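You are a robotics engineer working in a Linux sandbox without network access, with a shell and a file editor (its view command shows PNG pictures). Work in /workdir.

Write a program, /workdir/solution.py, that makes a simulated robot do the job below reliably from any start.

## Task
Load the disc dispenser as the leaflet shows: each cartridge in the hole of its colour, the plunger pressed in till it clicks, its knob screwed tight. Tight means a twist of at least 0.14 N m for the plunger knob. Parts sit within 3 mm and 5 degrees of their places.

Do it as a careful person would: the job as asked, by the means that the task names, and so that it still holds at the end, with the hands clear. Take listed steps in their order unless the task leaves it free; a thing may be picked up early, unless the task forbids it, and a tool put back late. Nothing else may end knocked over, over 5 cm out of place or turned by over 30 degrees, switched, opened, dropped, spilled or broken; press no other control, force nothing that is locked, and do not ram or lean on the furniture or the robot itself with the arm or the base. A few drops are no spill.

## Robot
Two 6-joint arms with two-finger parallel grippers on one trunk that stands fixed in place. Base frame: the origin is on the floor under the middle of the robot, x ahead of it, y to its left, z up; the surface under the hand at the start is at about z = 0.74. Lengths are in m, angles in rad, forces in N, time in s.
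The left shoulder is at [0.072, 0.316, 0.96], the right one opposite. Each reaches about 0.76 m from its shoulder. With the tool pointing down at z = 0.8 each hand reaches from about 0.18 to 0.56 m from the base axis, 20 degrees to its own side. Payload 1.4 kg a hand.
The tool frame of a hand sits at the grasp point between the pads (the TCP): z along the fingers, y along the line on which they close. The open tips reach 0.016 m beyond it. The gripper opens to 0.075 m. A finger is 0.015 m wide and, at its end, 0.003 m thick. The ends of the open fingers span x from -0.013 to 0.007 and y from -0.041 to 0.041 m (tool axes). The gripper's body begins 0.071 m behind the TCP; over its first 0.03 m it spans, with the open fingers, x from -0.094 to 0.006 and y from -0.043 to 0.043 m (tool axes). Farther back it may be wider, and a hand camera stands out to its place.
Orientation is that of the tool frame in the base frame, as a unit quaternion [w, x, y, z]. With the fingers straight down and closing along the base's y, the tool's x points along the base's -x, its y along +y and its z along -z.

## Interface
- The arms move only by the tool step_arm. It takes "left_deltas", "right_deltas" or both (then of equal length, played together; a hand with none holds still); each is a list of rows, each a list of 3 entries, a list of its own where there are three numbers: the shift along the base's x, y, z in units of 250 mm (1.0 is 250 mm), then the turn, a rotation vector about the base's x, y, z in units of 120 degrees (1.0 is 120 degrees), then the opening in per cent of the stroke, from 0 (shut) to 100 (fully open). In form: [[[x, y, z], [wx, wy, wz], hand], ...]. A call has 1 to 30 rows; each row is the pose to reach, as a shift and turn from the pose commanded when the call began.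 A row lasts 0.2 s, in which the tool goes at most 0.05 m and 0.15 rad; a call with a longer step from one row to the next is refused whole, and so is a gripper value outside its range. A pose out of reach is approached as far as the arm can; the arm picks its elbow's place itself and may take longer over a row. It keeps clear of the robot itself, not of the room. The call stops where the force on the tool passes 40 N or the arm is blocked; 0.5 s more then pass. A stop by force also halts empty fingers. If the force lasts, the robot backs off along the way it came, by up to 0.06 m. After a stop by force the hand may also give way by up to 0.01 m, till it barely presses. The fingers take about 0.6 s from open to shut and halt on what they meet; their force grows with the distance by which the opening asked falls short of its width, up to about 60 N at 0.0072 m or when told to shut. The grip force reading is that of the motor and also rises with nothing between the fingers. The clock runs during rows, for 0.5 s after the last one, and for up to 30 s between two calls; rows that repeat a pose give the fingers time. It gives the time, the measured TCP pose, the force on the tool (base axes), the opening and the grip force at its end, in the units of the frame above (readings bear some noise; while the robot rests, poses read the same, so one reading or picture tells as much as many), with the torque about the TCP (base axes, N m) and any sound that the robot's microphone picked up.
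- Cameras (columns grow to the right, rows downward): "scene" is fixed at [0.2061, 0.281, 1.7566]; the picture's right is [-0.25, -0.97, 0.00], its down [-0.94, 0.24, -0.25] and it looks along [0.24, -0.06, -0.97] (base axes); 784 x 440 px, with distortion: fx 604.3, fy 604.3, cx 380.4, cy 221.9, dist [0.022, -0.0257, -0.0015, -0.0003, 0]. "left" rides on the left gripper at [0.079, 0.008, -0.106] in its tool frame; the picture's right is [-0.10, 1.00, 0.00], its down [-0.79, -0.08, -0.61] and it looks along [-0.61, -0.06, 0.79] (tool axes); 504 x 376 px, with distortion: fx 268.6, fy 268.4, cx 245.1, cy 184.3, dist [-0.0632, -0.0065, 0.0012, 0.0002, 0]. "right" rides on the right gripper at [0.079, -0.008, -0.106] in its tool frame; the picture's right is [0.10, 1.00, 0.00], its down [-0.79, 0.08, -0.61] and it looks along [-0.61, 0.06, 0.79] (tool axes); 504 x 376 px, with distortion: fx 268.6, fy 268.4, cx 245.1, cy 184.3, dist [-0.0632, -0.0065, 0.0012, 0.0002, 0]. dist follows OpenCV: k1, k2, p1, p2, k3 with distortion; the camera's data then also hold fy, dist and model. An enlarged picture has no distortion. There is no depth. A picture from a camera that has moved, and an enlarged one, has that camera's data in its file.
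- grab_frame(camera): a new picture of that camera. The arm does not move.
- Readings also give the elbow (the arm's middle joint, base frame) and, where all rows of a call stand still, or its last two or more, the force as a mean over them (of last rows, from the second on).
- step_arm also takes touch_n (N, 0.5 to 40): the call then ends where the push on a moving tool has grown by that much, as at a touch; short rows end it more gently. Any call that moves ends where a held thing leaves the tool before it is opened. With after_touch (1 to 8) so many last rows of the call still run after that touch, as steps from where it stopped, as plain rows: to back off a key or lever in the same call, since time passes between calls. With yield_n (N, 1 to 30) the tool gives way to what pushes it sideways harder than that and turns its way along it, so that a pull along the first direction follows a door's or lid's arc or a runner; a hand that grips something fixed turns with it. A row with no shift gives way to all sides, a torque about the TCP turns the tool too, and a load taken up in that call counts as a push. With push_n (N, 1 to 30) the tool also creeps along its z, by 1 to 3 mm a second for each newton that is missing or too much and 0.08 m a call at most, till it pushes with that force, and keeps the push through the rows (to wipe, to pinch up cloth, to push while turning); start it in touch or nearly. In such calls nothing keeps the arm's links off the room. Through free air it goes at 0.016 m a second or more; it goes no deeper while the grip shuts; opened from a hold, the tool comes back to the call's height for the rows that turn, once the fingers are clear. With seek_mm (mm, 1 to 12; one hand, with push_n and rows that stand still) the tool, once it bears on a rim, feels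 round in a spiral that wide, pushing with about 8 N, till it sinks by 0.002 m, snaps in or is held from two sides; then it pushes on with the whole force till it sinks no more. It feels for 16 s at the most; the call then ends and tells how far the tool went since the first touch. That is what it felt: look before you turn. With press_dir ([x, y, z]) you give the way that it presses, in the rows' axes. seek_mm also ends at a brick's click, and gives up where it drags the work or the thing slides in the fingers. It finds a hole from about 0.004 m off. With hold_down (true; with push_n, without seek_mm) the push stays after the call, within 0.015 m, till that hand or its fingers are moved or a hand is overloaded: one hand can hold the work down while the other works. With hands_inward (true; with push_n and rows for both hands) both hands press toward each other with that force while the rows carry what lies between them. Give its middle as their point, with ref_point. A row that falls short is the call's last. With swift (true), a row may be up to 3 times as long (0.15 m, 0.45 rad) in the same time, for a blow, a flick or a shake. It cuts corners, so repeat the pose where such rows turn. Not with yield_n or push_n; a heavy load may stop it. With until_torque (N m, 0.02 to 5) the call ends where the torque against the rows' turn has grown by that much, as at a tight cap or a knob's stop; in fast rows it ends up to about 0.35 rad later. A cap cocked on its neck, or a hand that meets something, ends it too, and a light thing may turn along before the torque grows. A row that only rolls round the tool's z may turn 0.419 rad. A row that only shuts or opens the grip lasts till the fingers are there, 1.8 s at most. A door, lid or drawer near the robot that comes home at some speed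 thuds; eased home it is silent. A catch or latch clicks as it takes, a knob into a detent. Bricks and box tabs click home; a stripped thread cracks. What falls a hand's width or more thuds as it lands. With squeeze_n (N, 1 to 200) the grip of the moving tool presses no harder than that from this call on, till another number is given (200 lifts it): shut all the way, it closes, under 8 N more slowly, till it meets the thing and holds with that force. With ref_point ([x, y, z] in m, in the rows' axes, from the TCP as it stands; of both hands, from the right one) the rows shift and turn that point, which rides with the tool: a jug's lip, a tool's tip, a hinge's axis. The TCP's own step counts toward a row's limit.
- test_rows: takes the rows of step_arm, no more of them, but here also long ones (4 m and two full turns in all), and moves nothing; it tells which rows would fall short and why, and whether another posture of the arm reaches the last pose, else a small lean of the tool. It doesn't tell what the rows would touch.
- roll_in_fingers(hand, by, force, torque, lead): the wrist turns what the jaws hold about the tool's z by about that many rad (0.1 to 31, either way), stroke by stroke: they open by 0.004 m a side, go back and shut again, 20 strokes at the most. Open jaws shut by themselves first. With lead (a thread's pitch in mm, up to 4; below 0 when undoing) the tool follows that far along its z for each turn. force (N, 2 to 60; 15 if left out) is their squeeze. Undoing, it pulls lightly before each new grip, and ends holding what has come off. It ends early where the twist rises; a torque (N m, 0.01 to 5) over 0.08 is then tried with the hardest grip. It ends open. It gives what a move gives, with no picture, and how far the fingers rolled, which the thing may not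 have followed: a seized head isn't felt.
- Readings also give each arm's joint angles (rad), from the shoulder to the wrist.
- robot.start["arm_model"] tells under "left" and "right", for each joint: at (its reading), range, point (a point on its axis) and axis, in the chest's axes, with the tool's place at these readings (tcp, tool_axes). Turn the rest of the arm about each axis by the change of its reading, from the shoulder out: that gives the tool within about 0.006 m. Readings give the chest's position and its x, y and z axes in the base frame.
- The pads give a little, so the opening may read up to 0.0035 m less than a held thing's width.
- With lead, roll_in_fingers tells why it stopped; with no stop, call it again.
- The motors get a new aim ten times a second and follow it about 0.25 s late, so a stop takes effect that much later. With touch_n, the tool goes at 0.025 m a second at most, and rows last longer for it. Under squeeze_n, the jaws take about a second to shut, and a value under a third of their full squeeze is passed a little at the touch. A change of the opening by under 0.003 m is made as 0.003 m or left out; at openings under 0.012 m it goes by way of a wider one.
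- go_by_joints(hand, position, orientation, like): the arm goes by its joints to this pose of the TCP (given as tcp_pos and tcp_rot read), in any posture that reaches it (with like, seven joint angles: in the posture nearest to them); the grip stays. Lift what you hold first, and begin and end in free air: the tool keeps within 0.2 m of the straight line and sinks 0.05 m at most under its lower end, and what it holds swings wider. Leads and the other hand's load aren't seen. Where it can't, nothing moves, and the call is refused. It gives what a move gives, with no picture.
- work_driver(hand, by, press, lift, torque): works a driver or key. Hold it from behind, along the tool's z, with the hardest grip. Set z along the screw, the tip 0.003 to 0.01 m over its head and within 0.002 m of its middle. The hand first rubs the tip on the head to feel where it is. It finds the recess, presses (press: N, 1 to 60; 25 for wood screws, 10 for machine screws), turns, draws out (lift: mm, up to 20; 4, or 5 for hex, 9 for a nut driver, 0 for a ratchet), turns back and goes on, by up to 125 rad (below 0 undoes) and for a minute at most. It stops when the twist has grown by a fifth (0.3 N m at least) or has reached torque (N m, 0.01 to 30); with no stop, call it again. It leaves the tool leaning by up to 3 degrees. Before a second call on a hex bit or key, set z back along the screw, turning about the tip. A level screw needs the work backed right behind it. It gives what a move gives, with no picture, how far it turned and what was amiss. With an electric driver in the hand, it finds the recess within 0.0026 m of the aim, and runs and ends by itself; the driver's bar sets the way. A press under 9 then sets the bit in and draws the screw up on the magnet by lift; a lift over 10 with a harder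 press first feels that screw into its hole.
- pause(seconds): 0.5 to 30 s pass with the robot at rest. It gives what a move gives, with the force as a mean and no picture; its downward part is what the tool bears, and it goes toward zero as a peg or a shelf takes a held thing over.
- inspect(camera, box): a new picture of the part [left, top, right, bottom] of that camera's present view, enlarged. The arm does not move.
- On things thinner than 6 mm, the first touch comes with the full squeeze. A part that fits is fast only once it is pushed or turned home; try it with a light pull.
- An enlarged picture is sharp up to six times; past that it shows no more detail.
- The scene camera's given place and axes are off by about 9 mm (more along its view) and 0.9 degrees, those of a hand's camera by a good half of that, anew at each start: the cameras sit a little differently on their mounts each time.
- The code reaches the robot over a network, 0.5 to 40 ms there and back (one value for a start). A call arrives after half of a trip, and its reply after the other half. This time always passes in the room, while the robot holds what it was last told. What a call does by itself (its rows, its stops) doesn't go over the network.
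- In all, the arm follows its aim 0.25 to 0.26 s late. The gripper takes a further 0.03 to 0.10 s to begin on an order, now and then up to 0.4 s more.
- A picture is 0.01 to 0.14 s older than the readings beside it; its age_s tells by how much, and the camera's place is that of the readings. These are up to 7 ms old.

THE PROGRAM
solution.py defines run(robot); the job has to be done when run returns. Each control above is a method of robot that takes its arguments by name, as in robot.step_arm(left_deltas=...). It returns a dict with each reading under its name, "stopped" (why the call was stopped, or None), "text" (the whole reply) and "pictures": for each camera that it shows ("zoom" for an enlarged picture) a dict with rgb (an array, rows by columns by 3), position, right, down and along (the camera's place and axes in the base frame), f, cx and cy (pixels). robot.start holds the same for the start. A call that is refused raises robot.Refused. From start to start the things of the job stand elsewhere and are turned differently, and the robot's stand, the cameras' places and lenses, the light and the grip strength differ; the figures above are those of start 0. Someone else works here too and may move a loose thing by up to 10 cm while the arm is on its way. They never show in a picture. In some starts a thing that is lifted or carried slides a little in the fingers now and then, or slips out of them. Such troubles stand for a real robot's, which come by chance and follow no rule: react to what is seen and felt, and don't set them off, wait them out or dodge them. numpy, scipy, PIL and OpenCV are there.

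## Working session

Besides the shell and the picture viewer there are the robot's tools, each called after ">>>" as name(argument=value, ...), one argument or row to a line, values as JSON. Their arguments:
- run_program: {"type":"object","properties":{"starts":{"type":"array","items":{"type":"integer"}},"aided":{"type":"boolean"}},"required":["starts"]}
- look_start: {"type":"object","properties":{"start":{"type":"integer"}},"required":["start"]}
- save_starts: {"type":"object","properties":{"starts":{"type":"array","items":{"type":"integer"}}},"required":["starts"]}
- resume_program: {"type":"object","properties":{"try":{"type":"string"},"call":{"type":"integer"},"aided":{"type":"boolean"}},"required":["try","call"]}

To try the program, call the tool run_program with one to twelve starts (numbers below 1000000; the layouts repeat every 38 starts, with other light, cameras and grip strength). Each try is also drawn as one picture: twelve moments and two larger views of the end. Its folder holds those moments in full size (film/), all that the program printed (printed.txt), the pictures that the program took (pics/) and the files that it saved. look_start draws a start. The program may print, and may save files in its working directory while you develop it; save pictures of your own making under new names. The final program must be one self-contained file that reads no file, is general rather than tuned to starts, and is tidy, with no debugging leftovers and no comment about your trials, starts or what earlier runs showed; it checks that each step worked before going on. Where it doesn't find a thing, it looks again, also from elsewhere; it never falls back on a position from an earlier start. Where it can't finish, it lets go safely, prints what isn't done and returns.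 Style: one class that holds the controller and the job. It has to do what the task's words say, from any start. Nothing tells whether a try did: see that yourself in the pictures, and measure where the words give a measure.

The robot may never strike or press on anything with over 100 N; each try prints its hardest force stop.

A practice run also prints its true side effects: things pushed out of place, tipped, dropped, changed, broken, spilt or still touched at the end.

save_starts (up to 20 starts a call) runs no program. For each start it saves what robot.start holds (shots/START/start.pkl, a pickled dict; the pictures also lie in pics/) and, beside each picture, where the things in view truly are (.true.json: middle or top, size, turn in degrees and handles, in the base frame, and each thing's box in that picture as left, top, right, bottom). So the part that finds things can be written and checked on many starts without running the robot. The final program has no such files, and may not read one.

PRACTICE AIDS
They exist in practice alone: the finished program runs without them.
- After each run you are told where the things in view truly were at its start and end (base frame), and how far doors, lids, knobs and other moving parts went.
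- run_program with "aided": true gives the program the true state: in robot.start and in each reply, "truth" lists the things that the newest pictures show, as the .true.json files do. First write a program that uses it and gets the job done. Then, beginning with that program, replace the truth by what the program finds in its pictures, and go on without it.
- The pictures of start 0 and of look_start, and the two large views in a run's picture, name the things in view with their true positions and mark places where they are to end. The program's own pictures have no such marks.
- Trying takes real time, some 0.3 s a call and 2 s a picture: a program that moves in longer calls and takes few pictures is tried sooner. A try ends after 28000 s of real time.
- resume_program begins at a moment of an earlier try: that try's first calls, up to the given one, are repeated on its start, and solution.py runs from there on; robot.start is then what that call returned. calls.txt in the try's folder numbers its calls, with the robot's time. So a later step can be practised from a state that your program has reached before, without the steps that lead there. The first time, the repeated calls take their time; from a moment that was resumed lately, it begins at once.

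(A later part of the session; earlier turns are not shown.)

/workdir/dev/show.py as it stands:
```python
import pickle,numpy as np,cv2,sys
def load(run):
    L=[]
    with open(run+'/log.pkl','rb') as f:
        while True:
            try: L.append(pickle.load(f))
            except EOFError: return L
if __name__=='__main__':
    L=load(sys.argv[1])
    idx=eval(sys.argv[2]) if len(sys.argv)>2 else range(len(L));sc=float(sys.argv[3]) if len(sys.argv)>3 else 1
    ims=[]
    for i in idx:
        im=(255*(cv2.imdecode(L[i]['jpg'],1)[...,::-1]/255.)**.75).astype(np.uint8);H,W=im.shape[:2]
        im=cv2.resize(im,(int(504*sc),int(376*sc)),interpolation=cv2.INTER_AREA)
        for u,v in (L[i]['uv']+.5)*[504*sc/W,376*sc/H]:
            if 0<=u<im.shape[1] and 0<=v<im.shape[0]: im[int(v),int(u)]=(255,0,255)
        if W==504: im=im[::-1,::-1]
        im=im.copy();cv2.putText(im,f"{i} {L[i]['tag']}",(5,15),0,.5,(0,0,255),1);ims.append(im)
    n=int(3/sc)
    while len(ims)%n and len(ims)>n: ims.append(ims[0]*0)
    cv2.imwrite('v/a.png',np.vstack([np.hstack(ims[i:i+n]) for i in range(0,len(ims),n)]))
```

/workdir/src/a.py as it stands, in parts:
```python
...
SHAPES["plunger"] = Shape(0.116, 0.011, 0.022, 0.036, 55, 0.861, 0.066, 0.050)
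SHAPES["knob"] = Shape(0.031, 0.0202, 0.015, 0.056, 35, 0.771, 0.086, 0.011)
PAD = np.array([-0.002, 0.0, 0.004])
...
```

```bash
                best = min(best, (cost + 10 * max(tight, 0) ** 2 + 1000 * (tight > 0.8), swing, tool_R))
        return best[0], best[2]

    def carry_lift(self, name, p):
        return max((0.905 if name == "knob" else 0.878) + SHAPES[name].length - p[2], 0.02)

    def plan(self, name):
        ways = []
        for hand in SIDE:
            for pitch in np.radians(np.arange(5, 61, 5)):
                (here, tool_R), (there, _) = [self.best_grasp(hand, name, *pose, pitch) for pose in (self.poses[name], self.target(name))]
                ways.append((here + there + 6 * (pitch - 0.4) ** 2 + 0.5 * (hand != self.hand), hand, pitch, tool_R))
        return min(ways, key=lambda way: way[0])

    # Handling parts

    def pick(self, name, tool_R):
        shape = SHAPES[name]
        self.rise()
        self.opening[self.hand] = shape.opening
        p = grasp_pose(name, *self.poses[name], tool_R)[0]
        self.move(np.r_[p[:2], CLEAR], tool_R)
        if not self.see_part(name, 0.025):
            return False
        for height in (0.028, 0, 0, 0):
            self.move(grasp_pose(name, *self.poses[name], tool_R)[0] + height * UP, tool_R, pace=0.02)
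            if not self.see_part(name):
                return False
            miss = grasp_pose(name, *self.poses[name], tool_R)[0] - self.tool()[0]
            if np.linalg.norm(miss) < 0.0025:
                break
        self.grip(0, shape.squeeze)
        self.take_hold(name)
        self.see_held()
        self.say('  gripped', (miss * 1000).round(1), self.width(), self.lean())
        p, lift = self.tool()[0], self.carry_lift(name, self.poses[name][0])
        self.move(p + min(lift, 0.045) * UP, pace=0.012)
        self.see_held()
        self.rise(p[2] + lift)
        self.see_held()
        self.say('  lifted', self.lean())
        return True

    def bring(self, pitch):
        name = self.held[0]
        for _ in range(3):
            p, R = self.target(name)
            cost, tool_R = self.best_grasp(self.hand, name, p, R, pitch)
            if cost >= 1000:
                raise RuntimeError("the dispenser body is out of reach")
            self.move(grasp_pose(name, p, R, tool_R)[0] + self.carry_lift(name, p) * UP, tool_R)
            self.see_held()
            if not self.see_body(0.03):
                self.find_body()
            if np.linalg.norm(self.target(name)[0] - p) < 0.02:
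                break
        self.say('  over', self.lean())

    def shortfall(self, name, p, R):
        """From a part's lower end to where that end belongs."""
        goal_p, goal_R = self.target(name)
        return goal_p - p - (goal_R - R)[:, 2] * SHAPES[name].length

    def present(self, height, **options):
        """Hold the part upright, that far above its place."""
        (p, R), (tool_p, tool_R) = self.held_pose(), self.tool()
        axis = np.cross(R[:, 2], UP)
        swing = turn(axis * np.arccos(min(R[2, 2], 1)) / (np.linalg.norm(axis) + 1e-9))
        return self.move(self.target(self.held[0])[0] + height * UP + swing @ (tool_p - p), swing @ tool_R, **options)

    def mouth_error(self):
        self.see_held()
        if not self.see_body():
            raise RuntimeError("the dispenser body is not where it was")
        return self.shortfall(self.held[0], *self.held_pose()) + SHAPES[self.held[0]].mouth * UP

    def enter(self):
        """Bring the held part's lower end into its hole, or onto the stud."""
        hand, shape = self.hand, SHAPES[self.held[0]]
        for _ in range(4):
            self.present(shape.mouth + 0.006, pace=0.012)
            for trims in range(7, -1, -1):
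                error, (p, R) = self.mouth_error(), self.held_pose()
                J = jacobian(hand, self.motors(hand) + self.offset[hand], p - R[:, 2] * shape.length)[:3]
                change = np.linalg.solve(J[:, [1, 3, 4]], error)
                miss = np.linalg.norm(J[:2, 3:5] @ change[1:])
                if miss < 0.001 or not trims:
                    break
                self.nudge(np.r_[0, 0, 0, change[1:], 0])
            self.nudge(np.r_[0, (error[2] - 0.007) / J[2, 1], 0, 0, 0, 0], learn=False)
            error = self.mouth_error()
            self.say('  entered', 7 - trims, round(miss * 1000, 1), (error * 1000).round(1), self.lean())
            if error[2] > 0.002 and np.linalg.norm(error[:2]) < 0.004:
                return
        raise RuntimeError(f"the {self.held[0]} part did not go in")

    def let_go(self):
        name = self.held[0]
        self.poses[name], self.held = self.held_pose(), None
        self.grip(2 * SHAPES[name].radius + 0.011)

    def offset_from_place(self, name):
        """See how far a part that was let go lies from its place."""
        if not (self.see_body() and self.see_part(name, pose=self.target(name))):
            raise RuntimeError(f"the {name} part is not seen in its place")
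        return self.poses[name][0] - self.target(name)[0]

    def seat_cartridge(self):
        self.present(0.02, pace=0.01, learn=False)
        for _ in range(3):
            self.mouth_error()
            self.present(-0.003, pace=0.006, learn=False)
            if self.mouth_error()[2] > SHAPES[self.held[0]].mouth - 0.002:
                break
            self.press(5)
        self.let_go()

    def seat_plunger(self):
        self.heard = ""
        self.present(0.025, pace=0.01, learn=False)
        self.mouth_error()
        self.present(0.008, pace=0.006, learn=False)
        for force in range(6, 34, 3):
            self.press(force)
            if "snap" in self.heard or "click" in self.heard:
                break
        self.say('  pressed', force, self.heard)
        self.press(force)
        self.press(0)
        self.let_go()

    def room_to_swivel(self, p, R, centre, way):
        angle = 0.0
        while angle < 2.6 and self.strain(self.hand, centre + about(2, way * (angle + 0.05)) @ (p - centre), about(2, way * (angle + 0.05)) @ R) < 6:
            angle += 0.05
        return angle

    def body_heading(self):
        R = self.poses["body"][1]
        return np.arctan2(R[1, 0], R[0, 0])

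    def screw_knob(self):
        for stroke in range(60):
            centre, R0, body_R = self.held_pose()[0], self.tool()[1], self.poses["body"][1]
            gap = (centre - self.target("knob")[0])[2]
            angle = self.room_to_swivel(*self.tool(), centre, -1)
            self.press(6)
            free = self.swivel(centre, -angle, angle / (2 * np.pi) * 0.00125, 0.1 if gap > 0.0025 else 0.06, push=6, until_torque=0.15)
            done, m = -rotvec(self.tool()[1] @ R0.T)[2], self.state[self.hand + "_moment"]
            self.press(0)
            self.let_go()
            if not (self.see_body() and self.see_part("knob")):
                raise RuntimeError("the knob did not stay on the stud")
            off = self.poses["knob"][0] - self.target("knob")[0]
            self.say('  stroke', stroke, round(angle, 2), round(done, 2), m, (off * 1000).round(1), 'body turned %.1f' % np.degrees(rotvec(self.poses["body"][1] @ body_R.T)[2]))
            if not free and off[2] < 0.002:
                return
            centre = np.r_[self.target("knob")[0][:2], self.poses["knob"][0][2]]
            self.swivel(centre, self.room_to_swivel(*self.tool(), centre, 1))
            for _ in range(3):
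                self.see_part("knob")
                p, R = grasp_pose("knob", self.poses["knob"][0], np.eye(3), self.tool()[1])
                if np.linalg.norm(p - self.tool()[0]) < 0.002:
                    break
                self.move(p)
            self.grip(0, 30)
            self.take_hold("knob")
            self.see_body()

    def install(self, name):
        for _ in range(6):
            if name not in self.poses:
                self.search([name])
            cost, hand, pitch, tool_R = self.plan(name)
            self.say(name, 'plan', round(cost, 1), hand, round(np.degrees(pitch)))
            if cost >= 1000:
                raise RuntimeError(f"the {name} part is out of reach")
            self.use(hand)
            if not self.pick(name, tool_R):
                self.say('  not where it was')
                self.rise()
                self.search([other for other in ORDER[ORDER.index(name):] if other == name or {other, name} <= set(RINGS)])
                continue
            self.bring(pitch)
            if name == "knob":
                centre = self.held_pose()[0]
                self.swivel(centre, min(self.room_to_swivel(*self.tool(), centre, 1), 1.2))
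                self.see_body()
            self.enter()
            {"plunger": self.seat_plunger, "knob": self.screw_knob}.get(name, self.seat_cartridge)()
            self.rise(self.tool()[0][2] + 0.035, pace=0.015)
            off = self.offset_from_place(name)
            self.say('  placed', (off * 1000).round(1))
            if np.linalg.norm(off) < 0.003:
                self.placed.append(name)
                return
        raise RuntimeError(f"the {name} part could not be put in place")

    def load(self):
        try:
            for hand in SIDE:
                self.use(hand)
            self.park()
            self.find_body()
            for hand in sorted(SIDE, key=lambda hand: hand != self.hand):
                self.use(hand)
                self.calibrate()
            self.search(ORDER)
            for name in ORDER:
                self.install(name)
        except RuntimeError as trouble:
            print("Not done:", ", ".join(name for name in ORDER if name not in self.placed), "-", trouble)
            self.look(self.tool()[0], 0.5)
        self.park()
E
sed -i 's/^CLEAR = 0.94/CLEAR = 0.94\nLOOKOUTS = [(0.48, 0.22), (0.5, 0.0), (0.5, -0.22), (0.62, -0.1), (0.34, -0.1), (0.34, 0.15), (0.62, 0.2), (0.6, -0.36), (0.4, -0.42),\n            (0.45, 0.42)]/' src/a.py
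cat > src/dev.py <<'E'


import pickle, time
np.set_printoptions(precision=4, suppress=True, linewidth=170)
class Tap:
    def __init__(self, robot, say):
        self.r, self.start, self.Refused, self.n, self.say = robot, robot.start, robot.Refused, 0, say
    def __getattr__(self, name):
        def call(**kw):
            r = getattr(self.r, name)(**kw); self.n += 1
            if name != 'inspect':
                with open('texts.txt', 'a') as f: f.write('## %d %s %s\n%s\n' % (self.n, name, {k: (len(v) if k.endswith('deltas') else v) for k, v in kw.items()}, r['text']))
            odd = {k: v for k, v in r.items() if v and not k.startswith(('left', 'right', 'chest', 'clock', 'text', 'pictures', 'truth')) and 'times' not in k}
            if odd: self.say('    REPLY', self.n, odd)
            return r
        return call
class Dev(Loader):
    def __init__(self, robot):
        self.count = 0
        super().__init__(Tap(robot, self.say))
    def say(self, *a):
        with open('say.txt', 'a') as f: print('%4.0f' % self.state['clock'], *a, file=f)
    def dump(self, e, pic):
        e.update(jpg=cv2.imencode('.jpg', np.clip(pic['image'], 0, 255).astype(np.uint8), [1, 92])[1], tool=self.tool(), width=self.width(), held=self.held, call=self.robot.n, hand=self.hand, **{k: pic[k] for k in ('p', 'R', 'f', 'centre')})
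        with open('log.pkl', 'ab') as f: pickle.dump(e, f)
        self.count += 1
    def note(self, name, pic, result, outline):
        p, R, q = result
        self.dump(dict(tag='%s %.2f t%.0f' % (name, q, self.state['clock']), name=name, uv=outline_lines(pic, p, R, outline)[0].astype(np.float32), pose=(p, R), q=q), pic)
        if q < .35: self.say('    low #%d %s %.2f' % (self.count - 1, name, q))
    def wide(self, pic):
        self.dump(dict(tag='wide t%.0f' % self.state['clock'], name='wide', uv=np.zeros((0, 2))), pic); self.say('    wide #%d' % (self.count - 1))
    def lean(self):
        p, R = self.held_pose()
        return 'top %s lean %s #%d' % ((self.held[1] * 1000).round(1), np.degrees(R[:2, 2]).round(1), self.count - 1)
def run(robot):
    t = time.time(); x = Dev(robot); x.load()
    x.say('end', 'real %.0f cpu %.0f' % (time.time() - t, time.process_time()), {h: ((x.bias[h] * 1000).round(), (x.drag[h] * 1000).round()) for h in SIDE})
E
cat > build.sh <<'E'
cat src/a.py src/b.py src/c.py src/dev.py > solution.py; python3 -c "import ast;ast.parse(open('solution.py').read())"
E
sh build.sh
cat > dev/t3.py <<'E'
import pickle,json,time
exec(open('solution.py').read())
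class Fake:
    def __init__(s,st): s.start=st; s.Refused=Exception
for n in range(38):
    st=pickle.load(open(f'shots/{n}/start.pkl','rb')); T={}
    tj=json.load(open(f'shots/{n}/pics/000_scene.true.json'))
    for cam in ('scene','left','right'):
        tj=json.load(open(f'shots/{n}/pics/000_{cam}.true.json'))
        for t in (tj if isinstance(tj,list) else tj['things']):
            L=T.setdefault(t['name'],[])
            if t['centre'] not in [u['centre'] for u in L]: L.append(t)
    x=Loader(Fake(st))
    try:
        b=T['dispenser body'][0]
        x.poses['body']=np.r_[b['centre'][:2],TOP],about(2,np.radians(b['yaw']+30))
        assert len(T['disc cartridge'])==6
        for i,c in enumerate(RINGS): x.poses[c]=np.r_[T['disc cartridge'][i]['centre'][:2],.829],np.eye(3); x.stands[c]=[*x.poses[c][0][:2],.028,.775]
        x.poses['plunger']=np.r_[T['dispenser plunger'][0]['centre'][:2],.861],np.eye(3); x.stands['plunger']=[*x.poses['plunger'][0][:2],.028,.775]
        x.poses['knob']=np.r_[T['plunger knob'][0]['centre'][:2],.771],np.eye(3)
    except (KeyError,AssertionError) as e: print(n,'incomplete',e); continue
    out=[]
    for name in ORDER:
        cost,hand,pitch,R=x.plan(name); x.hand=hand; x.placed.append(name); out.append('%s%2.0f:%-4.0f'%(hand[0],np.degrees(pitch),cost))
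    rooms=[]
    for h in SIDE:
        x.hand=h; c=x.target('knob')[0]; best=(0,0)
        for pt in np.radians(np.arange(10,56,5)):
            p,R=grasp_pose('knob',c,np.eye(3),attitude(bearing(h,c),pt))
            if x.strain(h,p,R)<6: best=max(best,(round(min(x.room_to_swivel(p,R,c,1)+x.room_to_swivel(p,R,c,-1),2.6),1),-round(np.degrees(pt))))
        rooms.append(best)
    print(n,*out,rooms,x.poses['knob'][0][:2],x.poses['body'][0][:2])
E
time python3 dev/t3.py
```

```text
0 l25:0    l25:0    l20:0    l25:0    l25:0    l25:0    l35:0    r45:5    [(2.6, -10), (2.4, -50)] [ 0.602 -0.109] [0.419 0.122]
1 l50:1    l40:1    l40:1    r45:1    l50:2    r40:1    r35:0    r30:5    [(1.8, -55), (2.3, -50)] [ 0.561 -0.188] [ 0.567 -0.06 ]
2 l25:0    l25:0    l25:0    l25:0    l25:0    l25:0    r25:1    r20:4    [(2.6, -15), (2.6, -20)] [ 0.52  -0.341] [0.453 0.01 ]
3 l25:0    l25:0    l25:0    l25:0    l25:0    l25:0    r25:1    r15:3    [(2.6, -15), (2.6, -10)] [ 0.429 -0.221] [ 0.436 -0.008]
4 l30:0    l25:0    l25:0    l25:0    l25:0    l30:0    r40:1    r15:3    [(2.6, -25), (2.6, -10)] [ 0.54  -0.188] [ 0.448 -0.018]
5 l25:0    l25:0    l25:0    l25:0    l25:0    l25:0    l35:0    r20:4    [(2.6, -10), (2.6, -20)] [ 0.483 -0.244] [0.421 0.041]
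6 l30:0    l30:0    l25:0    l25:0    l25:0    l30:0    r35:1    r15:3    [(2.6, -35), (2.6, -10)] [ 0.446 -0.173] [ 0.45  -0.039]
7 l30:0    l25:0    l25:0    l25:0    l25:0    l25:0    r35:1    r25:4    [(2.6, -20), (2.5, -55)] [ 0.496 -0.272] [0.484 0.044]
8 l35:0    l45:1    l50:1    l50:1    l45:1    l40:1    r30:1    r25:4    [(1.9, -55), (2.6, -45)] [ 0.316 -0.124] [ 0.539 -0.075]
9 l25:0    l30:0    l30:0    l30:0    l25:0    l25:0    r25:1    r45:5    [(2.6, -30), (2.6, -10)] [0.559 0.081] [ 0.406 -0.077]
10 l30:0    l25:0    l30:0    l25:0    l35:0    l30:0    r25:1    r 5:2    [(2.6, -20), (2.6, -10)] [ 0.433 -0.291] [ 0.377 -0.081]
11 l25:0    l25:0    l25:0    l25:0    l25:0    l25:0    l45:1    r30:5    [(2.6, -10), (2.6, -30)] [ 0.592 -0.122] [0.439 0.047]
12 l40:1    l35:0    l25:0    l25:0    l30:0    l35:0    r30:1    l40:6    [(2.5, -55), (2.6, -55)] [0.637 0.086] [ 0.511 -0.01 ]
13 l35:0    l35:0    l30:0    l25:0    l25:0    l30:0    r25:1    r45:5    [(2.5, -50), (2.6, -10)] [ 0.567 -0.046] [ 0.419 -0.104]
14 r25:1    r30:0    r30:0    r25:0    r35:0    r25:0    r25:0    l40:6    [(2.0, -55), (2.6, -10)] [0.579 0.015] [ 0.49  -0.118]
15 l25:0    l25:0    l25:0    l25:0    l30:0    l30:0    l30:0    l45:5    [(2.6, -40), (1.7, -55)] [ 0.434 -0.211] [0.542 0.101]
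16 l30:0    l30:0    l25:0    l25:0    l25:0    l30:0    l25:0    l45:5    [(2.6, -35), (1.0, -55)] [ 0.478 -0.151] [0.554 0.155]
17 l25:0    l30:0    l40:1    l40:1    l35:0    l30:0    r35:1    r20:4    [(2.4, -55), (2.6, -15)] [ 0.582 -0.31 ] [ 0.485 -0.061]
18 l25:0    l25:0    l30:0    l35:0    l35:0    l25:0    l45:1    r50:1008 [(2.6, -45), (1.6, -55)] [ 0.685 -0.105] [0.548 0.102]
19 l25:0    l25:0    l30:0    l35:0    l30:0    l25:0    l30:0    r20:5    [(2.6, -40), (2.6, -40)] [ 0.483 -0.334] [0.49  0.001]
20 r25:1    r25:0    r25:0    r25:0    r30:0    r25:0    r25:0    r20:4    [(0, 0), (2.6, -25)] [ 0.528 -0.222] [ 0.565 -0.348]
21 l25:0    l25:0    l25:0    l25:0    l25:0    l20:0    l35:0    r15:3    [(2.6, -10), (2.6, -10)] [ 0.348 -0.275] [0.384 0.031]
22 l30:0    l25:0    l30:0    l30:0    l25:0    l25:0    r25:1    r30:5    [(2.6, -40), (2.6, -10)] [ 0.588 -0.137] [ 0.422 -0.075]
23 l30:0    l25:0    l30:0    l40:1    l40:1    l35:0    r25:1    r30:5    [(2.4, -55), (2.6, -10)] [ 0.547 -0.059] [ 0.427 -0.118]
24 l25:0    l25:0    l25:0    l25:0    l30:0    l30:0    r35:1    r30:5    [(2.6, -35), (2.4, -55)] [ 0.608 -0.263] [0.505 0.04 ]
25 l25:0    l30:0    l30:0    l25:0    l25:0    l25:0    r45:2    r45:5    [(2.6, -30), (1.8, -55)] [ 0.492 -0.055] [0.533 0.098]
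26 l40:1    l45:1    l50:2    l45:1    l40:1    l35:0    r30:1    r25:4    [(2.0, -55), (2.6, -50)] [ 0.358 -0.127] [ 0.537 -0.065]
27 l40:1    r30:1    r30:0    r30:0    r40:1    r40:1    r30:0    r25:4    [(2.3, -50), (2.5, -50)] [ 0.595 -0.314] [ 0.523 -0.02 ]
28 l35:0    l25:0    l30:0    l35:0    l40:1    l35:0    r25:1    r30:5    [(2.4, -50), (2.6, -10)] [ 0.598 -0.148] [ 0.408 -0.127]
29 l35:0    l40:1    l45:1    l55:3    l50:1    l45:1    l45:1    r45:5    [(1.9, -55), (2.1, -55)] [ 0.451 -0.281] [ 0.577 -0.018]
30 l35:0    l40:1    l40:1    l30:0    l25:0    l30:0    l35:0    r45:9    [(2.4, -50), (1.4, -55)] [ 0.605 -0.277] [0.574 0.092]
31 l25:0    l25:0    l25:0    l25:0    l30:0    l25:0    r45:1    l45:5    [(2.6, -10), (2.6, -10)] [0.627 0.101] [ 0.423 -0.019]
32 l35:0    l25:0    l35:0    l25:0    l30:0    l25:0    r25:1    r15:3    [(2.6, -10), (2.6, -10)] [ 0.447 -0.334] [0.388 0.045]
33 l25:0    l25:0    l25:0    l25:0    l25:0    l25:0    r25:1    r30:5    [(2.6, -10), (2.6, -10)] [ 0.612 -0.255] [0.431 0.005]
34 l25:0    l25:0    l25:0    l20:0    l25:0    l25:0    r25:1    r25:4    [(2.6, -10), (2.6, -10)] [ 0.527 -0.057] [ 0.358 -0.014]
35 l25:0    l25:0    l25:0    l25:0    l30:0    l30:0    r30:1    r10:2    [(2.6, -35), (2.6, -10)] [ 0.441 -0.178] [ 0.43  -0.062]
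36 l25:0    l25:0    l30:0    l35:0    l35:0    l25:0    r25:1    r20:4    [(2.6, -50), (2.6, -25)] [ 0.373 -0.041] [ 0.483 -0.023]
37 l30:0    l25:0    l25:0    l25:0    l30:0    l35:0    r35:1    r20:4    [(2.6, -40), (2.6, -25)] [ 0.465 -0.302] [ 0.476 -0.02 ]
real	0m47.080s
user	0m46.400s
sys	0m0.230s
```

```bash
cd /workdir; sed -i 's/Shape(0.031, 0.0202, 0.015,/Shape(0.031, 0.0202, 0.012,/' src/a.py; sh build.sh
```

```text
(no output)
```

>>> run_program(
  starts=[0,1,2,4],
)

```text
start 0: the program ran to its end; ended at 416 s after 440 calls; force stops 0; side effects: none; picture: runs/016_start0/film.png
truly, at the start (base frame, m): dispenser body middle [0.419, 0.122, 0.782], turned 61.0 degrees; disc cartridge middle [0.522, 0.318, 0.787], turned -100.0 degrees; disc cartridge middle [0.486, 0.371, 0.787], turned -100.0 degrees; disc cartridge middle [0.514, 0.274, 0.787], turned -100.0 degrees; disc cartridge middle [0.47, 0.282, 0.787], turned -100.0 degrees; disc cartridge middle [0.53, 0.363, 0.787], turned -100.0 degrees; disc cartridge middle [0.478, 0.327, 0.787], turned -100.0 degrees; dispenser plunger middle [0.506, -0.041, 0.803], turned -74.0 degrees; plunger knob middle [0.602, -0.109, 0.755], turned -24.0 degrees; plunger block middle [0.506, -0.041, 0.76], turned -74.0 degrees; cartridge block middle [0.5, 0.322, 0.757], turned -100.0 degrees
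truly, at the end (base frame, m): dispenser body middle [0.419, 0.122, 0.782], turned 61.0 degrees; disc cartridge middle [0.419, 0.155, 0.812], turned -115.0 degrees; disc cartridge middle [0.39, 0.138, 0.812], turned -127.0 degrees; disc cartridge middle [0.391, 0.106, 0.812], turned -129.0 degrees; disc cartridge middle [0.419, 0.09, 0.812], turned -139.0 degrees; disc cartridge middle [0.447, 0.107, 0.812], turned -155.0 degrees; disc cartridge middle [0.447, 0.139, 0.812], turned -126.0 degrees; dispenser plunger middle [0.419, 0.122, 0.833], turned -62.0 degrees; plunger knob middle [0.602, -0.109, 0.755], turned -24.0 degrees; cartridge block middle [0.5, 0.322, 0.757], turned -100.0 degrees; rotor bucket middle [0.315, -0.79, 0.773], turned -90.0 degrees; rotor bucket middle [0.395, -0.79, 0.773], turned -90.0 degrees
Not done: plunger, knob - the plunger part is not seen in its place

start 1: the program ran to its end; ended at 115 s after 127 calls; force stops 0; side effects: none; picture: runs/016_start1/film.png
truly, at the start (base frame, m): dispenser body middle [0.567, -0.06, 0.782], turned 105.0 degrees; disc cartridge middle [0.521, 0.157, 0.787], turned -62.0 degrees; disc cartridge middle [0.46, 0.176, 0.787], turned -62.0 degrees; disc cartridge middle [0.542, 0.118, 0.787], turned -62.0 degrees; disc cartridge middle [0.503, 0.097, 0.787], turned -62.0 degrees; disc cartridge middle [0.5, 0.197, 0.787], turned -62.0 degrees; disc cartridge middle [0.481, 0.136, 0.787], turned -62.0 degrees; dispenser plunger middle [0.48, -0.231, 0.803], turned -62.0 degrees; plunger knob middle [0.561, -0.188, 0.755], turned 33.0 degrees; plunger block middle [0.48, -0.231, 0.76], turned -62.0 degrees
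truly, at the end (base frame, m): dispenser body middle [0.567, -0.06, 0.782], turned 105.0 degrees; disc cartridge middle [0.521, 0.157, 0.787], turned -62.0 degrees; disc cartridge middle [0.46, 0.176, 0.787], turned -62.0 degrees; disc cartridge middle [0.542, 0.118, 0.787], turned -62.0 degrees; disc cartridge middle [0.503, 0.097, 0.787], turned -62.0 degrees; disc cartridge middle [0.5, 0.197, 0.787], turned -62.0 degrees; disc cartridge middle [0.481, 0.136, 0.787], turned -62.0 degrees; dispenser plunger middle [0.48, -0.231, 0.803], turned -62.0 degrees; plunger knob middle [0.561, -0.188, 0.755], turned 33.0 degrees; plunger block middle [0.48, -0.231, 0.76], turned -62.0 degrees
Not done: green, yellow, red, purple, orange, blue, plunger, knob - the green part could not be put in place

start 2: the program ran to its end; ended at 382 s after 362 calls; force stops 0; side effects: none; picture: runs/016_start2/film.png
truly, at the start (base frame, m): dispenser body middle [0.453, 0.01, 0.782], turned 117.0 degrees; disc cartridge middle [0.531, 0.251, 0.787], turned -80.0 degrees; disc cartridge middle [0.479, 0.288, 0.787], turned -80.0 degrees; disc cartridge middle [0.538, 0.207, 0.787], turned -80.0 degrees; disc cartridge middle [0.494, 0.199, 0.787], turned -80.0 degrees; disc cartridge middle [0.523, 0.295, 0.787], turned -80.0 degrees; disc cartridge middle [0.486, 0.243, 0.787], turned -80.0 degrees; dispenser plunger middle [0.455, -0.159, 0.803], turned -111.0 degrees; plunger knob middle [0.52, -0.341, 0.755], turned 140.0 degrees; plunger block middle [0.455, -0.159, 0.76], turned -111.0 degrees; cartridge block middle [0.509, 0.247, 0.757], turned -80.0 degrees
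truly, at the end (base frame, m): dispenser body middle [0.453, 0.01, 0.782], turned 117.0 degrees; disc cartridge middle [0.425, 0.027, 0.812], turned -101.0 degrees; disc cartridge middle [0.423, -0.005, 0.812], turned -119.0 degrees; disc cartridge middle [0.451, -0.023, 0.812], turned -120.0 degrees; disc cartridge middle [0.481, -0.008, 0.812], turned -123.0 degrees; disc cartridge middle [0.483, 0.024, 0.812], turned -92.0 degrees; disc cartridge middle [0.454, 0.043, 0.812], turned -125.0 degrees; dispenser plunger middle [0.434, -0.021, 0.843], turned 34.0 degrees; plunger knob middle [0.52, -0.341, 0.755], turned 140.0 degrees; cartridge block middle [0.509, 0.247, 0.757], turned -80.0 degrees; plunger block middle [0.455, -0.159, 0.76], turned -111.0 degrees
Not done: plunger, knob - the plunger part is not seen in its place

start 4: the program ran to its end; ended at 161 s after 198 calls; force stops 0; side effects: dd green is still touched; picture: runs/016_start4/film.png
truly, at the start (base frame, m): dispenser body middle [0.448, -0.018, 0.782], turned 135.0 degrees; disc cartridge middle [0.561, 0.154, 0.787], turned -99.0 degrees; disc cartridge middle [0.524, 0.205, 0.787], turned -99.0 degrees; disc cartridge middle [0.555, 0.11, 0.787], turned -99.0 degrees; disc cartridge middle [0.51, 0.116, 0.787], turned -99.0 degrees; disc cartridge middle [0.568, 0.199, 0.787], turned -99.0 degrees; disc cartridge middle [0.517, 0.161, 0.787], turned -99.0 degrees; dispenser plunger middle [0.626, -0.203, 0.803], turned -128.0 degrees; plunger knob middle [0.54, -0.188, 0.755], turned 69.0 degrees
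truly, at the end (base frame, m): dispenser body middle [0.448, -0.018, 0.782], turned 135.0 degrees; disc cartridge middle [0.561, 0.154, 0.787], turned -99.0 degrees; disc cartridge middle [0.524, 0.205, 0.787], turned -99.0 degrees; disc cartridge middle [0.246, 0.448, 0.947], turned -75.0 degrees; disc cartridge middle [0.51, 0.116, 0.787], turned -99.0 degrees; disc cartridge middle [0.568, 0.199, 0.787], turned -99.0 degrees; disc cartridge middle [0.517, 0.161, 0.787], turned -99.0 degrees; dispenser plunger middle [0.626, -0.203, 0.803], turned -128.0 degrees; plunger knob middle [0.54, -0.188, 0.755], turned 69.0 degrees
Not done: green, yellow, red, purple, orange, blue, plunger, knob - the green part did not go in
```

```bash
cd /workdir; ls runs/016_start0; for s in 0 1 2 4; do echo == $s; cut -c1-170 runs/016_start$s/say.txt | grep -v -E "lifted|  over" | head -70; done
```

```text
calls.txt
film
film.png
log.pkl
pics
printed.txt
say.txt
solution.py
texts.txt
== 0
  26 cal left 5 [-0.  -0.3  0.7  2.3  1.5  0.4] [ 0.1 -0.1 -0.2] [ 0.1  -0.46  0.02] res 2.2 0.75
  54 cal right 7 [ 0.   0.5 -0.4 -2.7 -5.3 -1.8] [ 0.2  0.1 -0.1] [-0.06 -0.4   0.02] res 2.2 0.7
  59     wide #13
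  59     low #14 purple 0.27
  59     low #15 plunger 0.35
  59     low #17 plunger 0.22
  59     low #18 plunger 0.14
  59     low #19 knob 0.15
  62     wide #21
  62     low #22 green 0.09
  62     low #23 green 0.11
  62     low #24 green 0.14
  62     low #25 purple 0.15
  62     low #26 purple 0.13
  62     low #27 purple 0.25
  62     low #28 purple 0.23
  62     low #29 orange 0.18
  62     low #30 orange 0.12
  62     low #31 orange 0.20
  62     low #32 blue 0.17
  62     low #33 blue 0.16
  62     low #34 blue 0.16
  62     low #35 blue 0.20
  62     low #36 plunger 0.29
  67     wide #38
  67     low #39 green 0.11
  67     low #40 green 0.12
  67     low #41 green 0.14
  67     low #42 green 0.19
  67     low #43 yellow 0.22
  67     low #44 yellow 0.11
  67     low #45 yellow 0.21
  67     low #46 yellow 0.19
  67     low #47 red 0.12
  67     low #48 red 0.22
  67     low #49 red 0.14
  67     low #50 red 0.13
  67     low #51 red 0.22
  67     low #52 purple 0.18
  67     low #53 purple 0.18
  67     low #54 purple 0.16
  67     low #55 purple 0.12
  67     low #56 purple 0.18
  67     low #57 orange 0.18
  67     low #58 orange 0.15
  67     low #59 orange 0.14
  67     low #60 orange 0.16
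  67     low #61 blue 0.19
  67     low #62 blue 0.15
  67     low #63 blue 0.24
  78     wide #64
  78 green plan 0.0 left 25
  88     low #75 green 0.23
  88   gripped [-1.1 -1.1 -0.4] 0.0127 top [-3.4 -0.5 -3.8] lean [-0.3 -0.1] #75
 107   entered 2 0.9 [-0.2 -0.   7.6] top [-3.3 -0.5 -3.9] lean [ 1.4 -0.6] #97
 109     low #99 green 0.33
 116   placed [ 2.  -1.  -1.7]
 116 yellow plan 0.0 left 25
 128   gripped [ 0.8 -0.1 -0.6] 0.0127 top [-5.7 -0.5 -2.5] lean [ 0.  -0.6] #110
 143   entered 1 1.0 [-0.2  0.3  4.7] top [-6.4 -0.6 -1.8] lean [ 1.1 -0.7] #126
 148     low #131 yellow 0.14
 152   placed [ 1.4 -0.8 -1.4]
 152 red plan 0.0 left 20
 164   gripped [-0.2 -0.8  1. ] 0.0127 top [-4.5 -0.5 -4.9] lean [ 0.5 -0.3] #139
 178   entered 1 0.6 [-0.6 -0.1  5.2] top [-4.7 -0.6 -4.7] lean [ 1.1 -0.5] #155
 187   placed [ 1.6 -0.7 -1.5]
 187 purple plan 0.0 left 25
 198   gripped [-0.2 -0.5 -0.1] 0.0127 top [-4.9 -0.5 -3.6] lean [ 0.6 -0.5] #168
 212   entered 1 0.9 [-0.2  0.2  7.7] top [-4.7 -0.7 -3.8] lean [ 0.9 -0.6] #184
 215     low #186 purple 0.31
== 1
  23 cal right 5 [-0.2 -0.2  0.  -2.9  1.  -0.5] [ 0.1 -0.1  0. ] [ 0.38 -0.35  0.1 ] res 4.0 1.41
  43 cal left 5 [-0.2 -0.8  1.2 -0.6 -0.8 -1.3] [ 0.1 -0.  -0.2] [-0.13 -0.16  0.06] res 3.8 1.45
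  47     wide #11
  47     low #18 plunger 0.18
  47     low #19 plunger 0.14
  47     low #20 plunger 0.12
  52     wide #21
  52     low #22 plunger 0.21
  52     low #23 plunger 0.15
  52     low #24 plunger 0.20
  52     low #25 plunger 0.13
  52     low #26 plunger 0.22
  61     wide #28
  61     low #29 plunger 0.14
  61     low #30 plunger 0.12
  61     low #31 plunger 0.12
  61     low #32 plunger 0.14
  65     wide #33
  65 green plan 1.3 right 50
  69   not where it was
  79     wide #35
  79 green plan 1.3 left 50
  83   not where it was
  85     wide #42
  85     low #49 orange 0.21
  85 green plan 1.5 left 50
  89   not where it was
  92     wide #52
  92 green plan 1.4 left 50
  95   not where it was
  98     wide #59
  98 green plan 1.4 left 50
 102   not where it was
 104     wide #66
 104 green plan 1.4 left 50
 108   not where it was
 110     wide #73
 115 end real 95 cpu 12 {'left': (array([ 1., -1., -1., -3., -1., -0.]), array([ 5., 18., 14., 15., 11., 10.])), 'right': (array([ 0.,  0.,  4., -6., -2., -1.]), array([ 
== 2
  26 cal right 5 [-0.  -0.1  0.8  0.  -2.  -3.3] [ 0.  0. -0.] [ 0.06 -0.    0.09] res 2.6 0.91
  50 cal left 5 [ 0.   0.2 -0.1 -2.1  1.4  1.4] [ 0.1  0.1 -0.1] [ 0.16  0.21 -0.11] res 1.7 0.66
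  54     wide #11
  54     low #16 orange 0.19
  54     low #19 plunger 0.20
  54     low #20 plunger 0.18
  54     low #21 plunger 0.17
  54     low #22 plunger 0.26
  58     wide #23
  58     low #24 plunger 0.29
  58     low #25 plunger 0.25
  58     low #26 plunger 0.13
  58     low #27 plunger 0.30
  58     low #28 knob 0.12
  58     low #29 knob 0.00
  58     low #30 knob 0.15
  68     wide #31
  68     low #32 plunger 0.09
  68     low #33 plunger 0.18
  68     low #34 plunger 0.14
  68     low #35 plunger 0.19
  68     low #36 plunger 0.20
  68     low #37 knob 0.35
  68     low #38 knob 0.35
  68     low #41 knob 0.23
  68     low #42 knob 0.08
  72     wide #43
  72     low #44 plunger 0.30
  72 green plan 0.5 left 25
  87   gripped [-0.6 -0.   1.1] 0.0128 top [-6.6 -0.3 -5.3] lean [ 0.1 -0.6] #51
 102   entered 1 0.8 [ 0.  -0.4  2.7] top [-6.3 -0.2 -5.7] lean [ 0.1 -0.2] #67
 108     low #72 green 0.31
 111   placed [ 1.2 -0.9 -1.2]
 111 yellow plan 0.0 left 25
 124   gripped [-0.4 -1.5  0.7] 0.0128 top [-5.4 -0.3 -4.1] lean [0.3 0.3] #80
 139   entered 1 0.4 [-0.1 -0.1  5.4] top [-5.3 -0.2 -4.2] lean [0.7 0. ] #96
 148   placed [ 0.9 -0.3 -0.8]
 148 red plan 0.1 left 25
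 165   gripped [-0.1 -0.3  0.7] 0.0128 top [-5.5 -0.3 -4. ] lean [ 0.1 -0.7] #111
 181   entered 2 0.9 [0.1 0.3 4. ] top [-5.4 -0.3 -4.1] lean [ 0.4 -0.5] #130
 190   placed [ 1.1 -1.1 -1.2]
 190 purple plan 0.1 left 25
 202   gripped [ 0.3 -0.4 -0.2] 0.0126 top [-5.5 -0.3 -3. ] lean [ 0.2 -0.4] #143
 216   entered 1 0.6 [-0.1  0.   3.1] top [-5.5 -0.3 -3. ] lean [ 0.4 -0.4] #159
 222     low #164 purple 0.34
 225   placed [ 0.6 -0.9 -1.3]
 225 orange plan 0.0 left 25
 237   gripped [-0.  -1.9  1. ] 0.0128 top [-5.8 -0.4 -4.3] lean [0.2 0.3] #172
 256   entered 3 0.9 [-0.1  0.1  4.4] top [-5.8 -0.2 -4.2] lean [ 0.2 -0.7] #194
 265   placed [ 0.7 -0.5 -1.3]
 265 blue plan 0.2 left 30
 276   gripped [ 0.5 -0.7 -0.8] 0.0128 top [-6.1 -0.3 -2. ] lean [ 0.3 -0.4] #207
 293   entered 2 0.2 [0.  0.3 7.9] top [-6.  -0.2 -2.2] lean [ 0.5 -0.8] #226
 298     low #231 blue 0.28
 301   placed [ 1.  -0.8 -1.3]
 301 plunger plan 0.5 right 25
 319   gripped [-1.8  1.1  1.1] 0.0204 top [-11.1   0.2 -17.1] lean [1.1 0.2] #239
 345   entered 7 3.5 [2.9 2.  2.5] top [-19.6   1.1 -10.6] lean [7.9 7. ] #273
 358     REPLY 351 {'stopped': 'stopped in row 5 (right hand): the arm was blocked; the commanded pose is now the measured one', 'stops so far': 1, 'stopped in row 5 (rig
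 360     REPLY 352 {'stopped': 'stopped in row 9 (right hand): the arm was blocked; the commanded pose is now the measured one', 'stops so far': 2, 'stopped in row 9 (rig
 363     REPLY 353 {'stopped': 'stopped in row 9 (right hand): the arm was blocked; the commanded pose is now the measured one', 'stops so far': 3, 'stopped in row 9 (rig
 366     REPLY 354 {'stopped': 'stopped in row 8 (right hand): the arm was blocked; the commanded pose is now the measured one', 'stops so far': 4, 'stopped in row 8 (rig
 368     REPLY 355 {'stopped': 'stopped in row 8 (right hand): the arm was blocked; the commanded pose is now the measured one', 'stops so far': 5, 'stopped in row 8 (rig
 370   pressed 33 
 370     REPLY 356 {'stopped': 'stopped in row 8 (right hand): the arm was blocked; the commanded pose is now the measured one', 'stops so far': 6, 'stopped in row 8 (rig
 372     REPLY 357 {'stops so far': 6}
 373     REPLY 358 {'stops so far': 6}
 374     REPLY 359 {'stops so far': 6}
 377     low #277 body 0.15
 377     low #278 body 0.02
== 4
  23 cal right 5 [-0.  -0.2  0.7  0.3  0.4  2.9] [-0.1 -0.1 -0.1] [ 0.12  0.14 -0.06] res 2.1 0.82
  42     low #9 body 0.13
  42     low #10 body 0.22
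  48 cal left 5 [ 0.1  4.4 -6.   8.7  0.9 -0.1] [-0.1 -0.   0.4] [ 0.35 -0.32  0.01] res 6.3 1.86
  51     wide #13
  51     low #15 green 0.33
  51     low #16 green 0.22
  51     low #17 green 0.21
  51     low #18 green 0.23
  51     low #19 yellow 0.32
  51     low #22 yellow 0.34
  51     low #23 yellow 0.26
  51     low #25 red 0.24
  51     low #29 purple 0.32
  51     low #30 purple 0.31
  51     low #31 purple 0.33
  51     low #32 purple 0.20
  51     low #33 purple 0.24
  51     low #34 purple 0.23
  51     low #35 orange 0.26
  51     low #36 orange 0.17
  51     low #37 orange 0.15
  51     low #38 orange 0.15
  51     low #39 orange 0.13
  51     low #40 orange 0.14
  51     low #42 blue 0.27
  51     low #44 blue 0.21
  51     low #46 blue 0.34
  51     low #47 plunger 0.13
  51     low #48 plunger 0.08
  51     low #49 plunger 0.09
  51     low #50 plunger 0.15
  51     low #51 plunger 0.17
  58     wide #52
  58     low #53 green 0.14
  58     low #55 green 0.13
  58     low #56 green 0.14
  58     low #60 red 0.24
  58     low #61 red 0.23
  58     low #62 red 0.18
  69     wide #68
  69     low #70 red 0.09
  69     low #71 red 0.11
  69     low #72 red 0.08
  69     low #73 red 0.10
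  72     wide #74
  72     low #75 red 0.31
  72     low #78 red 0.26
  75     wide #79
  75     low #80 red 0.10
  75     low #81 red 0.14
  75     low #82 red 0.26
  82     wide #83
  82 green plan 0.0 left 25
  96   gripped [-1.8 -1.7  3. ] 0.0129 top [-5.8 -0.3 -6.4] lean [0.4 0.9] #91
 118   entered 5 0.4 [ 0.6 -0.1  1. ] top [-5.2 -0.  -7.2] lean [0.  0.9] #119
 131   entered 5 0.9 [ 0.9 -1.1  1.2] top [-5.3 -0.1 -7.1] lean [ 0.2 -0.2] #140
 142   entered 4 0.8 [ 0.5 -1.   0.8] top [-5.3 -0.1 -7.1] lean [ 0.3 -0.2] #158
 153   entered 4 0.7 [ 2.1 -2.8  0.5] top [-5.3 -0.1 -7.1] lean [ 0.3 -0.3] #176
 161 end real 159 cpu 20 {'left': (array([ -8.,  -7.,   7., -10., -17.,  -4.]), array([12., 28., 21., 14., 15., 12.])), 'right': (array([-0.,  0., -1.,  2., -0.,  0.]), a
```

```bash
cd /workdir; tail -12 runs/016_start0/say.txt | cut -c1-170; python3 - <<'E'
import sys; sys.path.insert(0,'dev')
from show import *
L=load('runs/016_start2')
for i in range(241,275):
    e=L[i]
    if e['name']=='plunger': print(i,e['tag'],(e['pose'][0]-e['pose'][1][:,2]*.116).round(4),np.degrees(e['pose'][1][:2,2]).round(1),(e['held'][1]*1000).round(1),end=' | ')
    else: print(e['tag'],e['pose'][0].round(4))
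E
python3 dev/show.py runs/016_start2 "[239,242,243,244,245,248,250,256,272]" 1
```

```text
 346 plunger plan 0.3 left 35
 355   gripped [-0.1  0.2  1.4] 0.0204 top [-15.5  -0.2 -15.3] lean [ 1.3 -0.9] #315
 360   lifted top [-14.8  -0.7 -13.9] lean [ 0.6 -0.8] #319
 363   over top [-15.   -0.7 -15.4] lean [-0.4 -0.3] #322
 377   entered 5 0.1 [ 0.4 -0.2  1.9] top [-12.5  -0.3 -17.3] lean [-0.6  0.8] #343
 381   entered 0 0.9 [ 2.  -1.2  1.9] top [-12.4  -0.3 -17.5] lean [ 1.2 -0.4] #349
 389   entered 2 0.6 [-1.   0.5  2.2] top [-12.5  -0.3 -17.5] lean [ 0.8 -0.2] #361
 401     REPLY 432 {'heard': 'snap'}
 403   pressed 21 snap
 410     low #365 body 0.07
 410     low #366 body 0.14
 416 end real 388 cpu 39 {'left': (array([ 0.,  0., -4., -2., -1.,  0.]), array([ 6., 19., 15., 18.,  7.,  9.])), 'right': (array([-0.,  2., -3.,  1.,  1.,  0.]), array([
241 plunger 0.79 t321 [ 0.4514 -0.1629  0.7793] [2.9 0.7] [-11.1   0.2 -17.1] | 242 plunger 0.73 t324 [ 0.4547 -0.163   0.8755] [1.3 0. ] [-11.8   0.2 -16.5] | 243 plunger 0.76 t324 [ 0.4543 -0.1631  0.8762] [ 0.6 -0.4] [-11.8   0.2 -16.5] | 244 plunger 0.69 t327 [0.4652 0.0107 0.8801] [ 0.5 -0.5] [-11.5   0.2 -16.4] | 245 plunger 0.75 t327 [0.465  0.0104 0.8806] [ 0.  -0.9] [-11.5   0.2 -16.4] | body 0.55 t327 [0.4573 0.0089 0.8253]
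247 plunger 0.70 t330 [0.4547 0.0079 0.8248] [0.7 0.5] [ -9.7  -0.1 -18.1] | 248 plunger 0.68 t330 [0.4535 0.0068 0.8243] [2.3 2. ] [ -9.7  -0.1 -18.1] | body 0.88 t330 [0.456  0.0092 0.8258]
250 plunger 0.69 t332 [0.4548 0.0073 0.8248] [0.9 0.6] [ -9.8  -0.3 -18. ] | 251 plunger 0.67 t332 [0.4549 0.0073 0.8247] [1.  0.7] [ -9.8  -0.3 -18. ] | body 0.89 t332 [0.4557 0.0083 0.8256]
253 plunger 0.69 t334 [0.4549 0.0073 0.8249] [1.3 0.9] [-10.   -0.3 -18. ] | 254 plunger 0.69 t334 [0.4549 0.0074 0.8246] [1.5 1.2] [-10.   -0.3 -18. ] | body 0.89 t334 [0.4562 0.0087 0.8257]
256 plunger 0.60 t335 [0.457  0.0091 0.8249] [0.7 0.4] [-10.5  -0.2 -17.7] | 257 plunger 0.67 t335 [0.4551 0.0075 0.8247] [2.6 2.1] [-10.5  -0.2 -17.7] | body 0.89 t335 [0.4562 0.0087 0.8257]
259 plunger 0.56 t337 [0.4578 0.0079 0.8251] [2.4 2.3] [-12.7   0.1 -15.9] | 260 plunger 0.66 t337 [0.4558 0.0063 0.8249] [4.7 4.2] [-12.7   0.1 -15.9] | body 0.83 t337 [0.457  0.008  0.8257]
262 plunger 0.59 t339 [0.4585 0.0098 0.8255] [4.1 3.7] [-15.8   0.5 -13.5] | 263 plunger 0.59 t339 [0.4584 0.0097 0.8254] [4.3 3.8] [-15.8   0.5 -13.5] | body 0.81 t339 [0.4572 0.008  0.8258]
265 plunger 0.65 t341 [0.4549 0.0061 0.8251] [5.2 4.8] [-15.9   0.6 -13.4] | 266 plunger 0.65 t341 [0.4548 0.0061 0.825 ] [5.4 5. ] [-15.9   0.6 -13.4] | body 0.83 t341 [0.4569 0.0074 0.8256]
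268 plunger 0.60 t343 [0.4575 0.0088 0.8254] [4.7 4.2] [-16.3   0.7 -13.3] | 269 plunger 0.68 t343 [0.4543 0.0057 0.8259] [7.7 7.1] [-16.3   0.7 -13.3] | body 0.81 t343 [0.4568 0.0078 0.8257]
271 plunger 0.65 t345 [0.4542 0.0061 0.8225] [7.9 7. ] [-19.6   1.1 -10.7] | 272 plunger 0.64 t345 [0.4547 0.0065 0.8224] [7.4 6.5] [-19.6   1.1 -10.7] | body 0.83 t345 [0.4571 0.0081 0.825 ]
274 plunger 0.65 t347 [0.4555 0.0068 0.8196] [-0.6 -0.8] [-19.6   1.1 -10.6] | 
```

View /workdir/v/a.png

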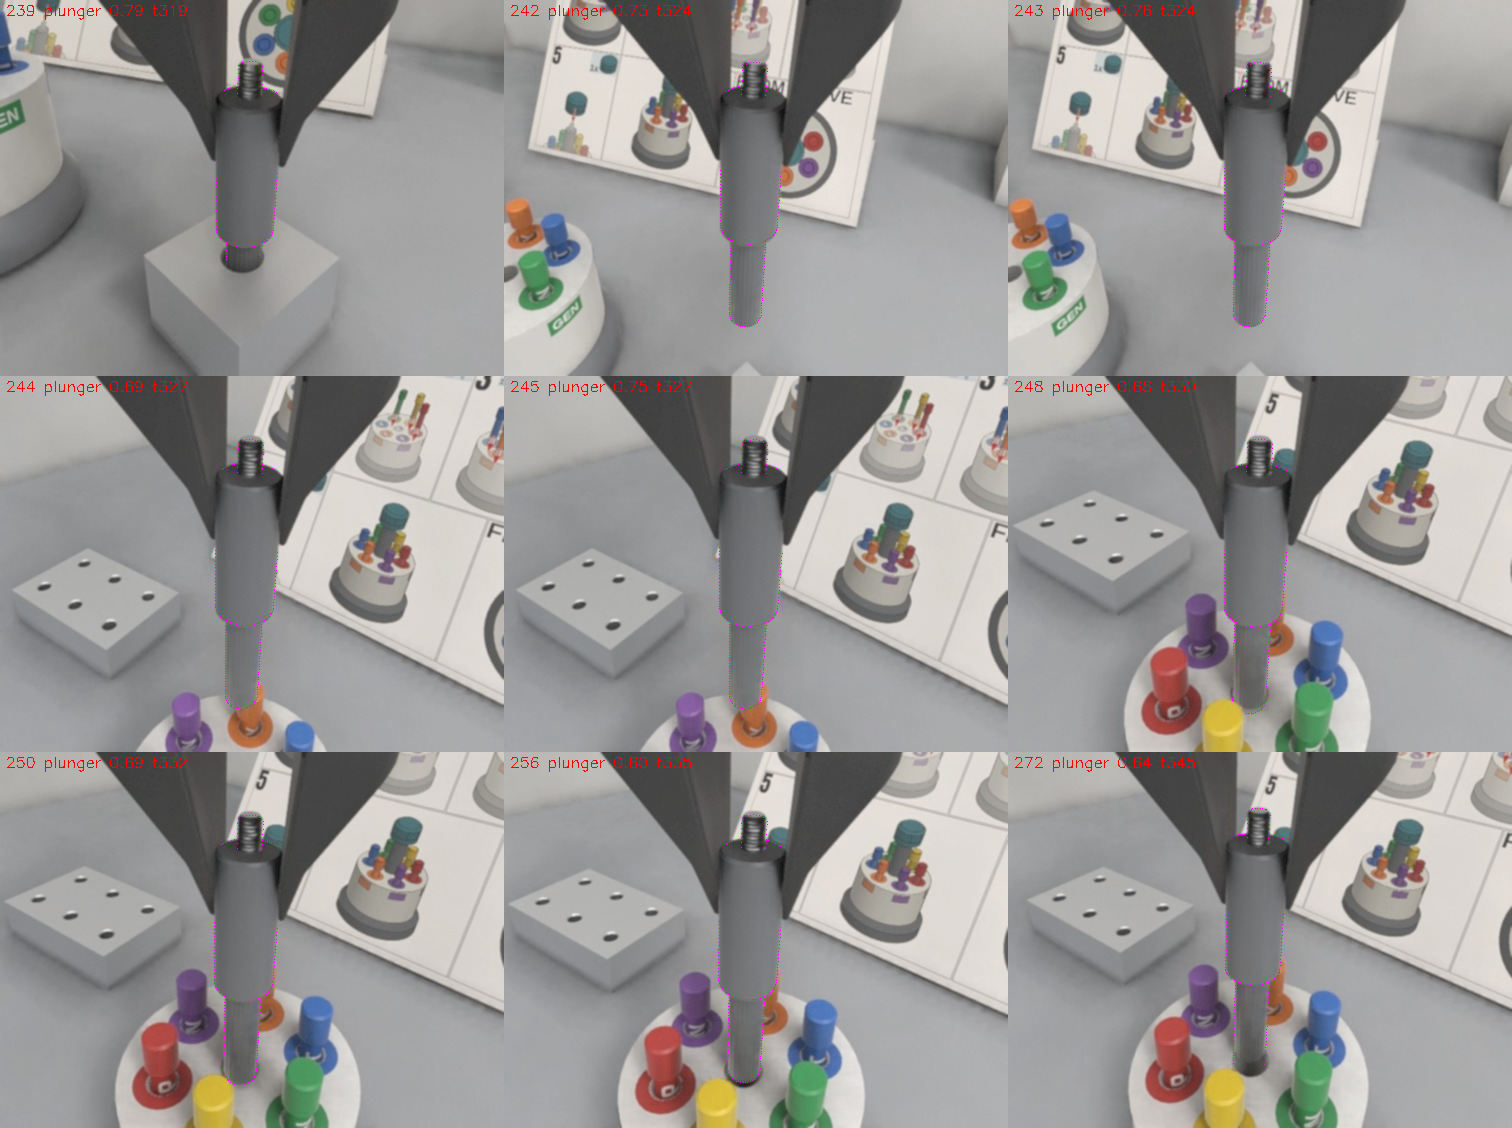

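```bash
cd /workdir; python3 dev/show.py runs/016_start0 "[75,131,365]" 1; cp v/a.png v/b0.png;  python3 dev/show.py runs/016_start1 "[11,28,34]" 1; cp v/a.png v/b1.png; python3 dev/show.py runs/016_start4 "[6,7,8,9,10,11]" 1; python3 - <<'E'
import cv2,numpy as np
cv2.imwrite('v/a.png',np.vstack([cv2.imread('v/b0.png'),cv2.imread('v/b1.png'),cv2.imread('v/a.png')]))
E
```

```text
(no output)
```

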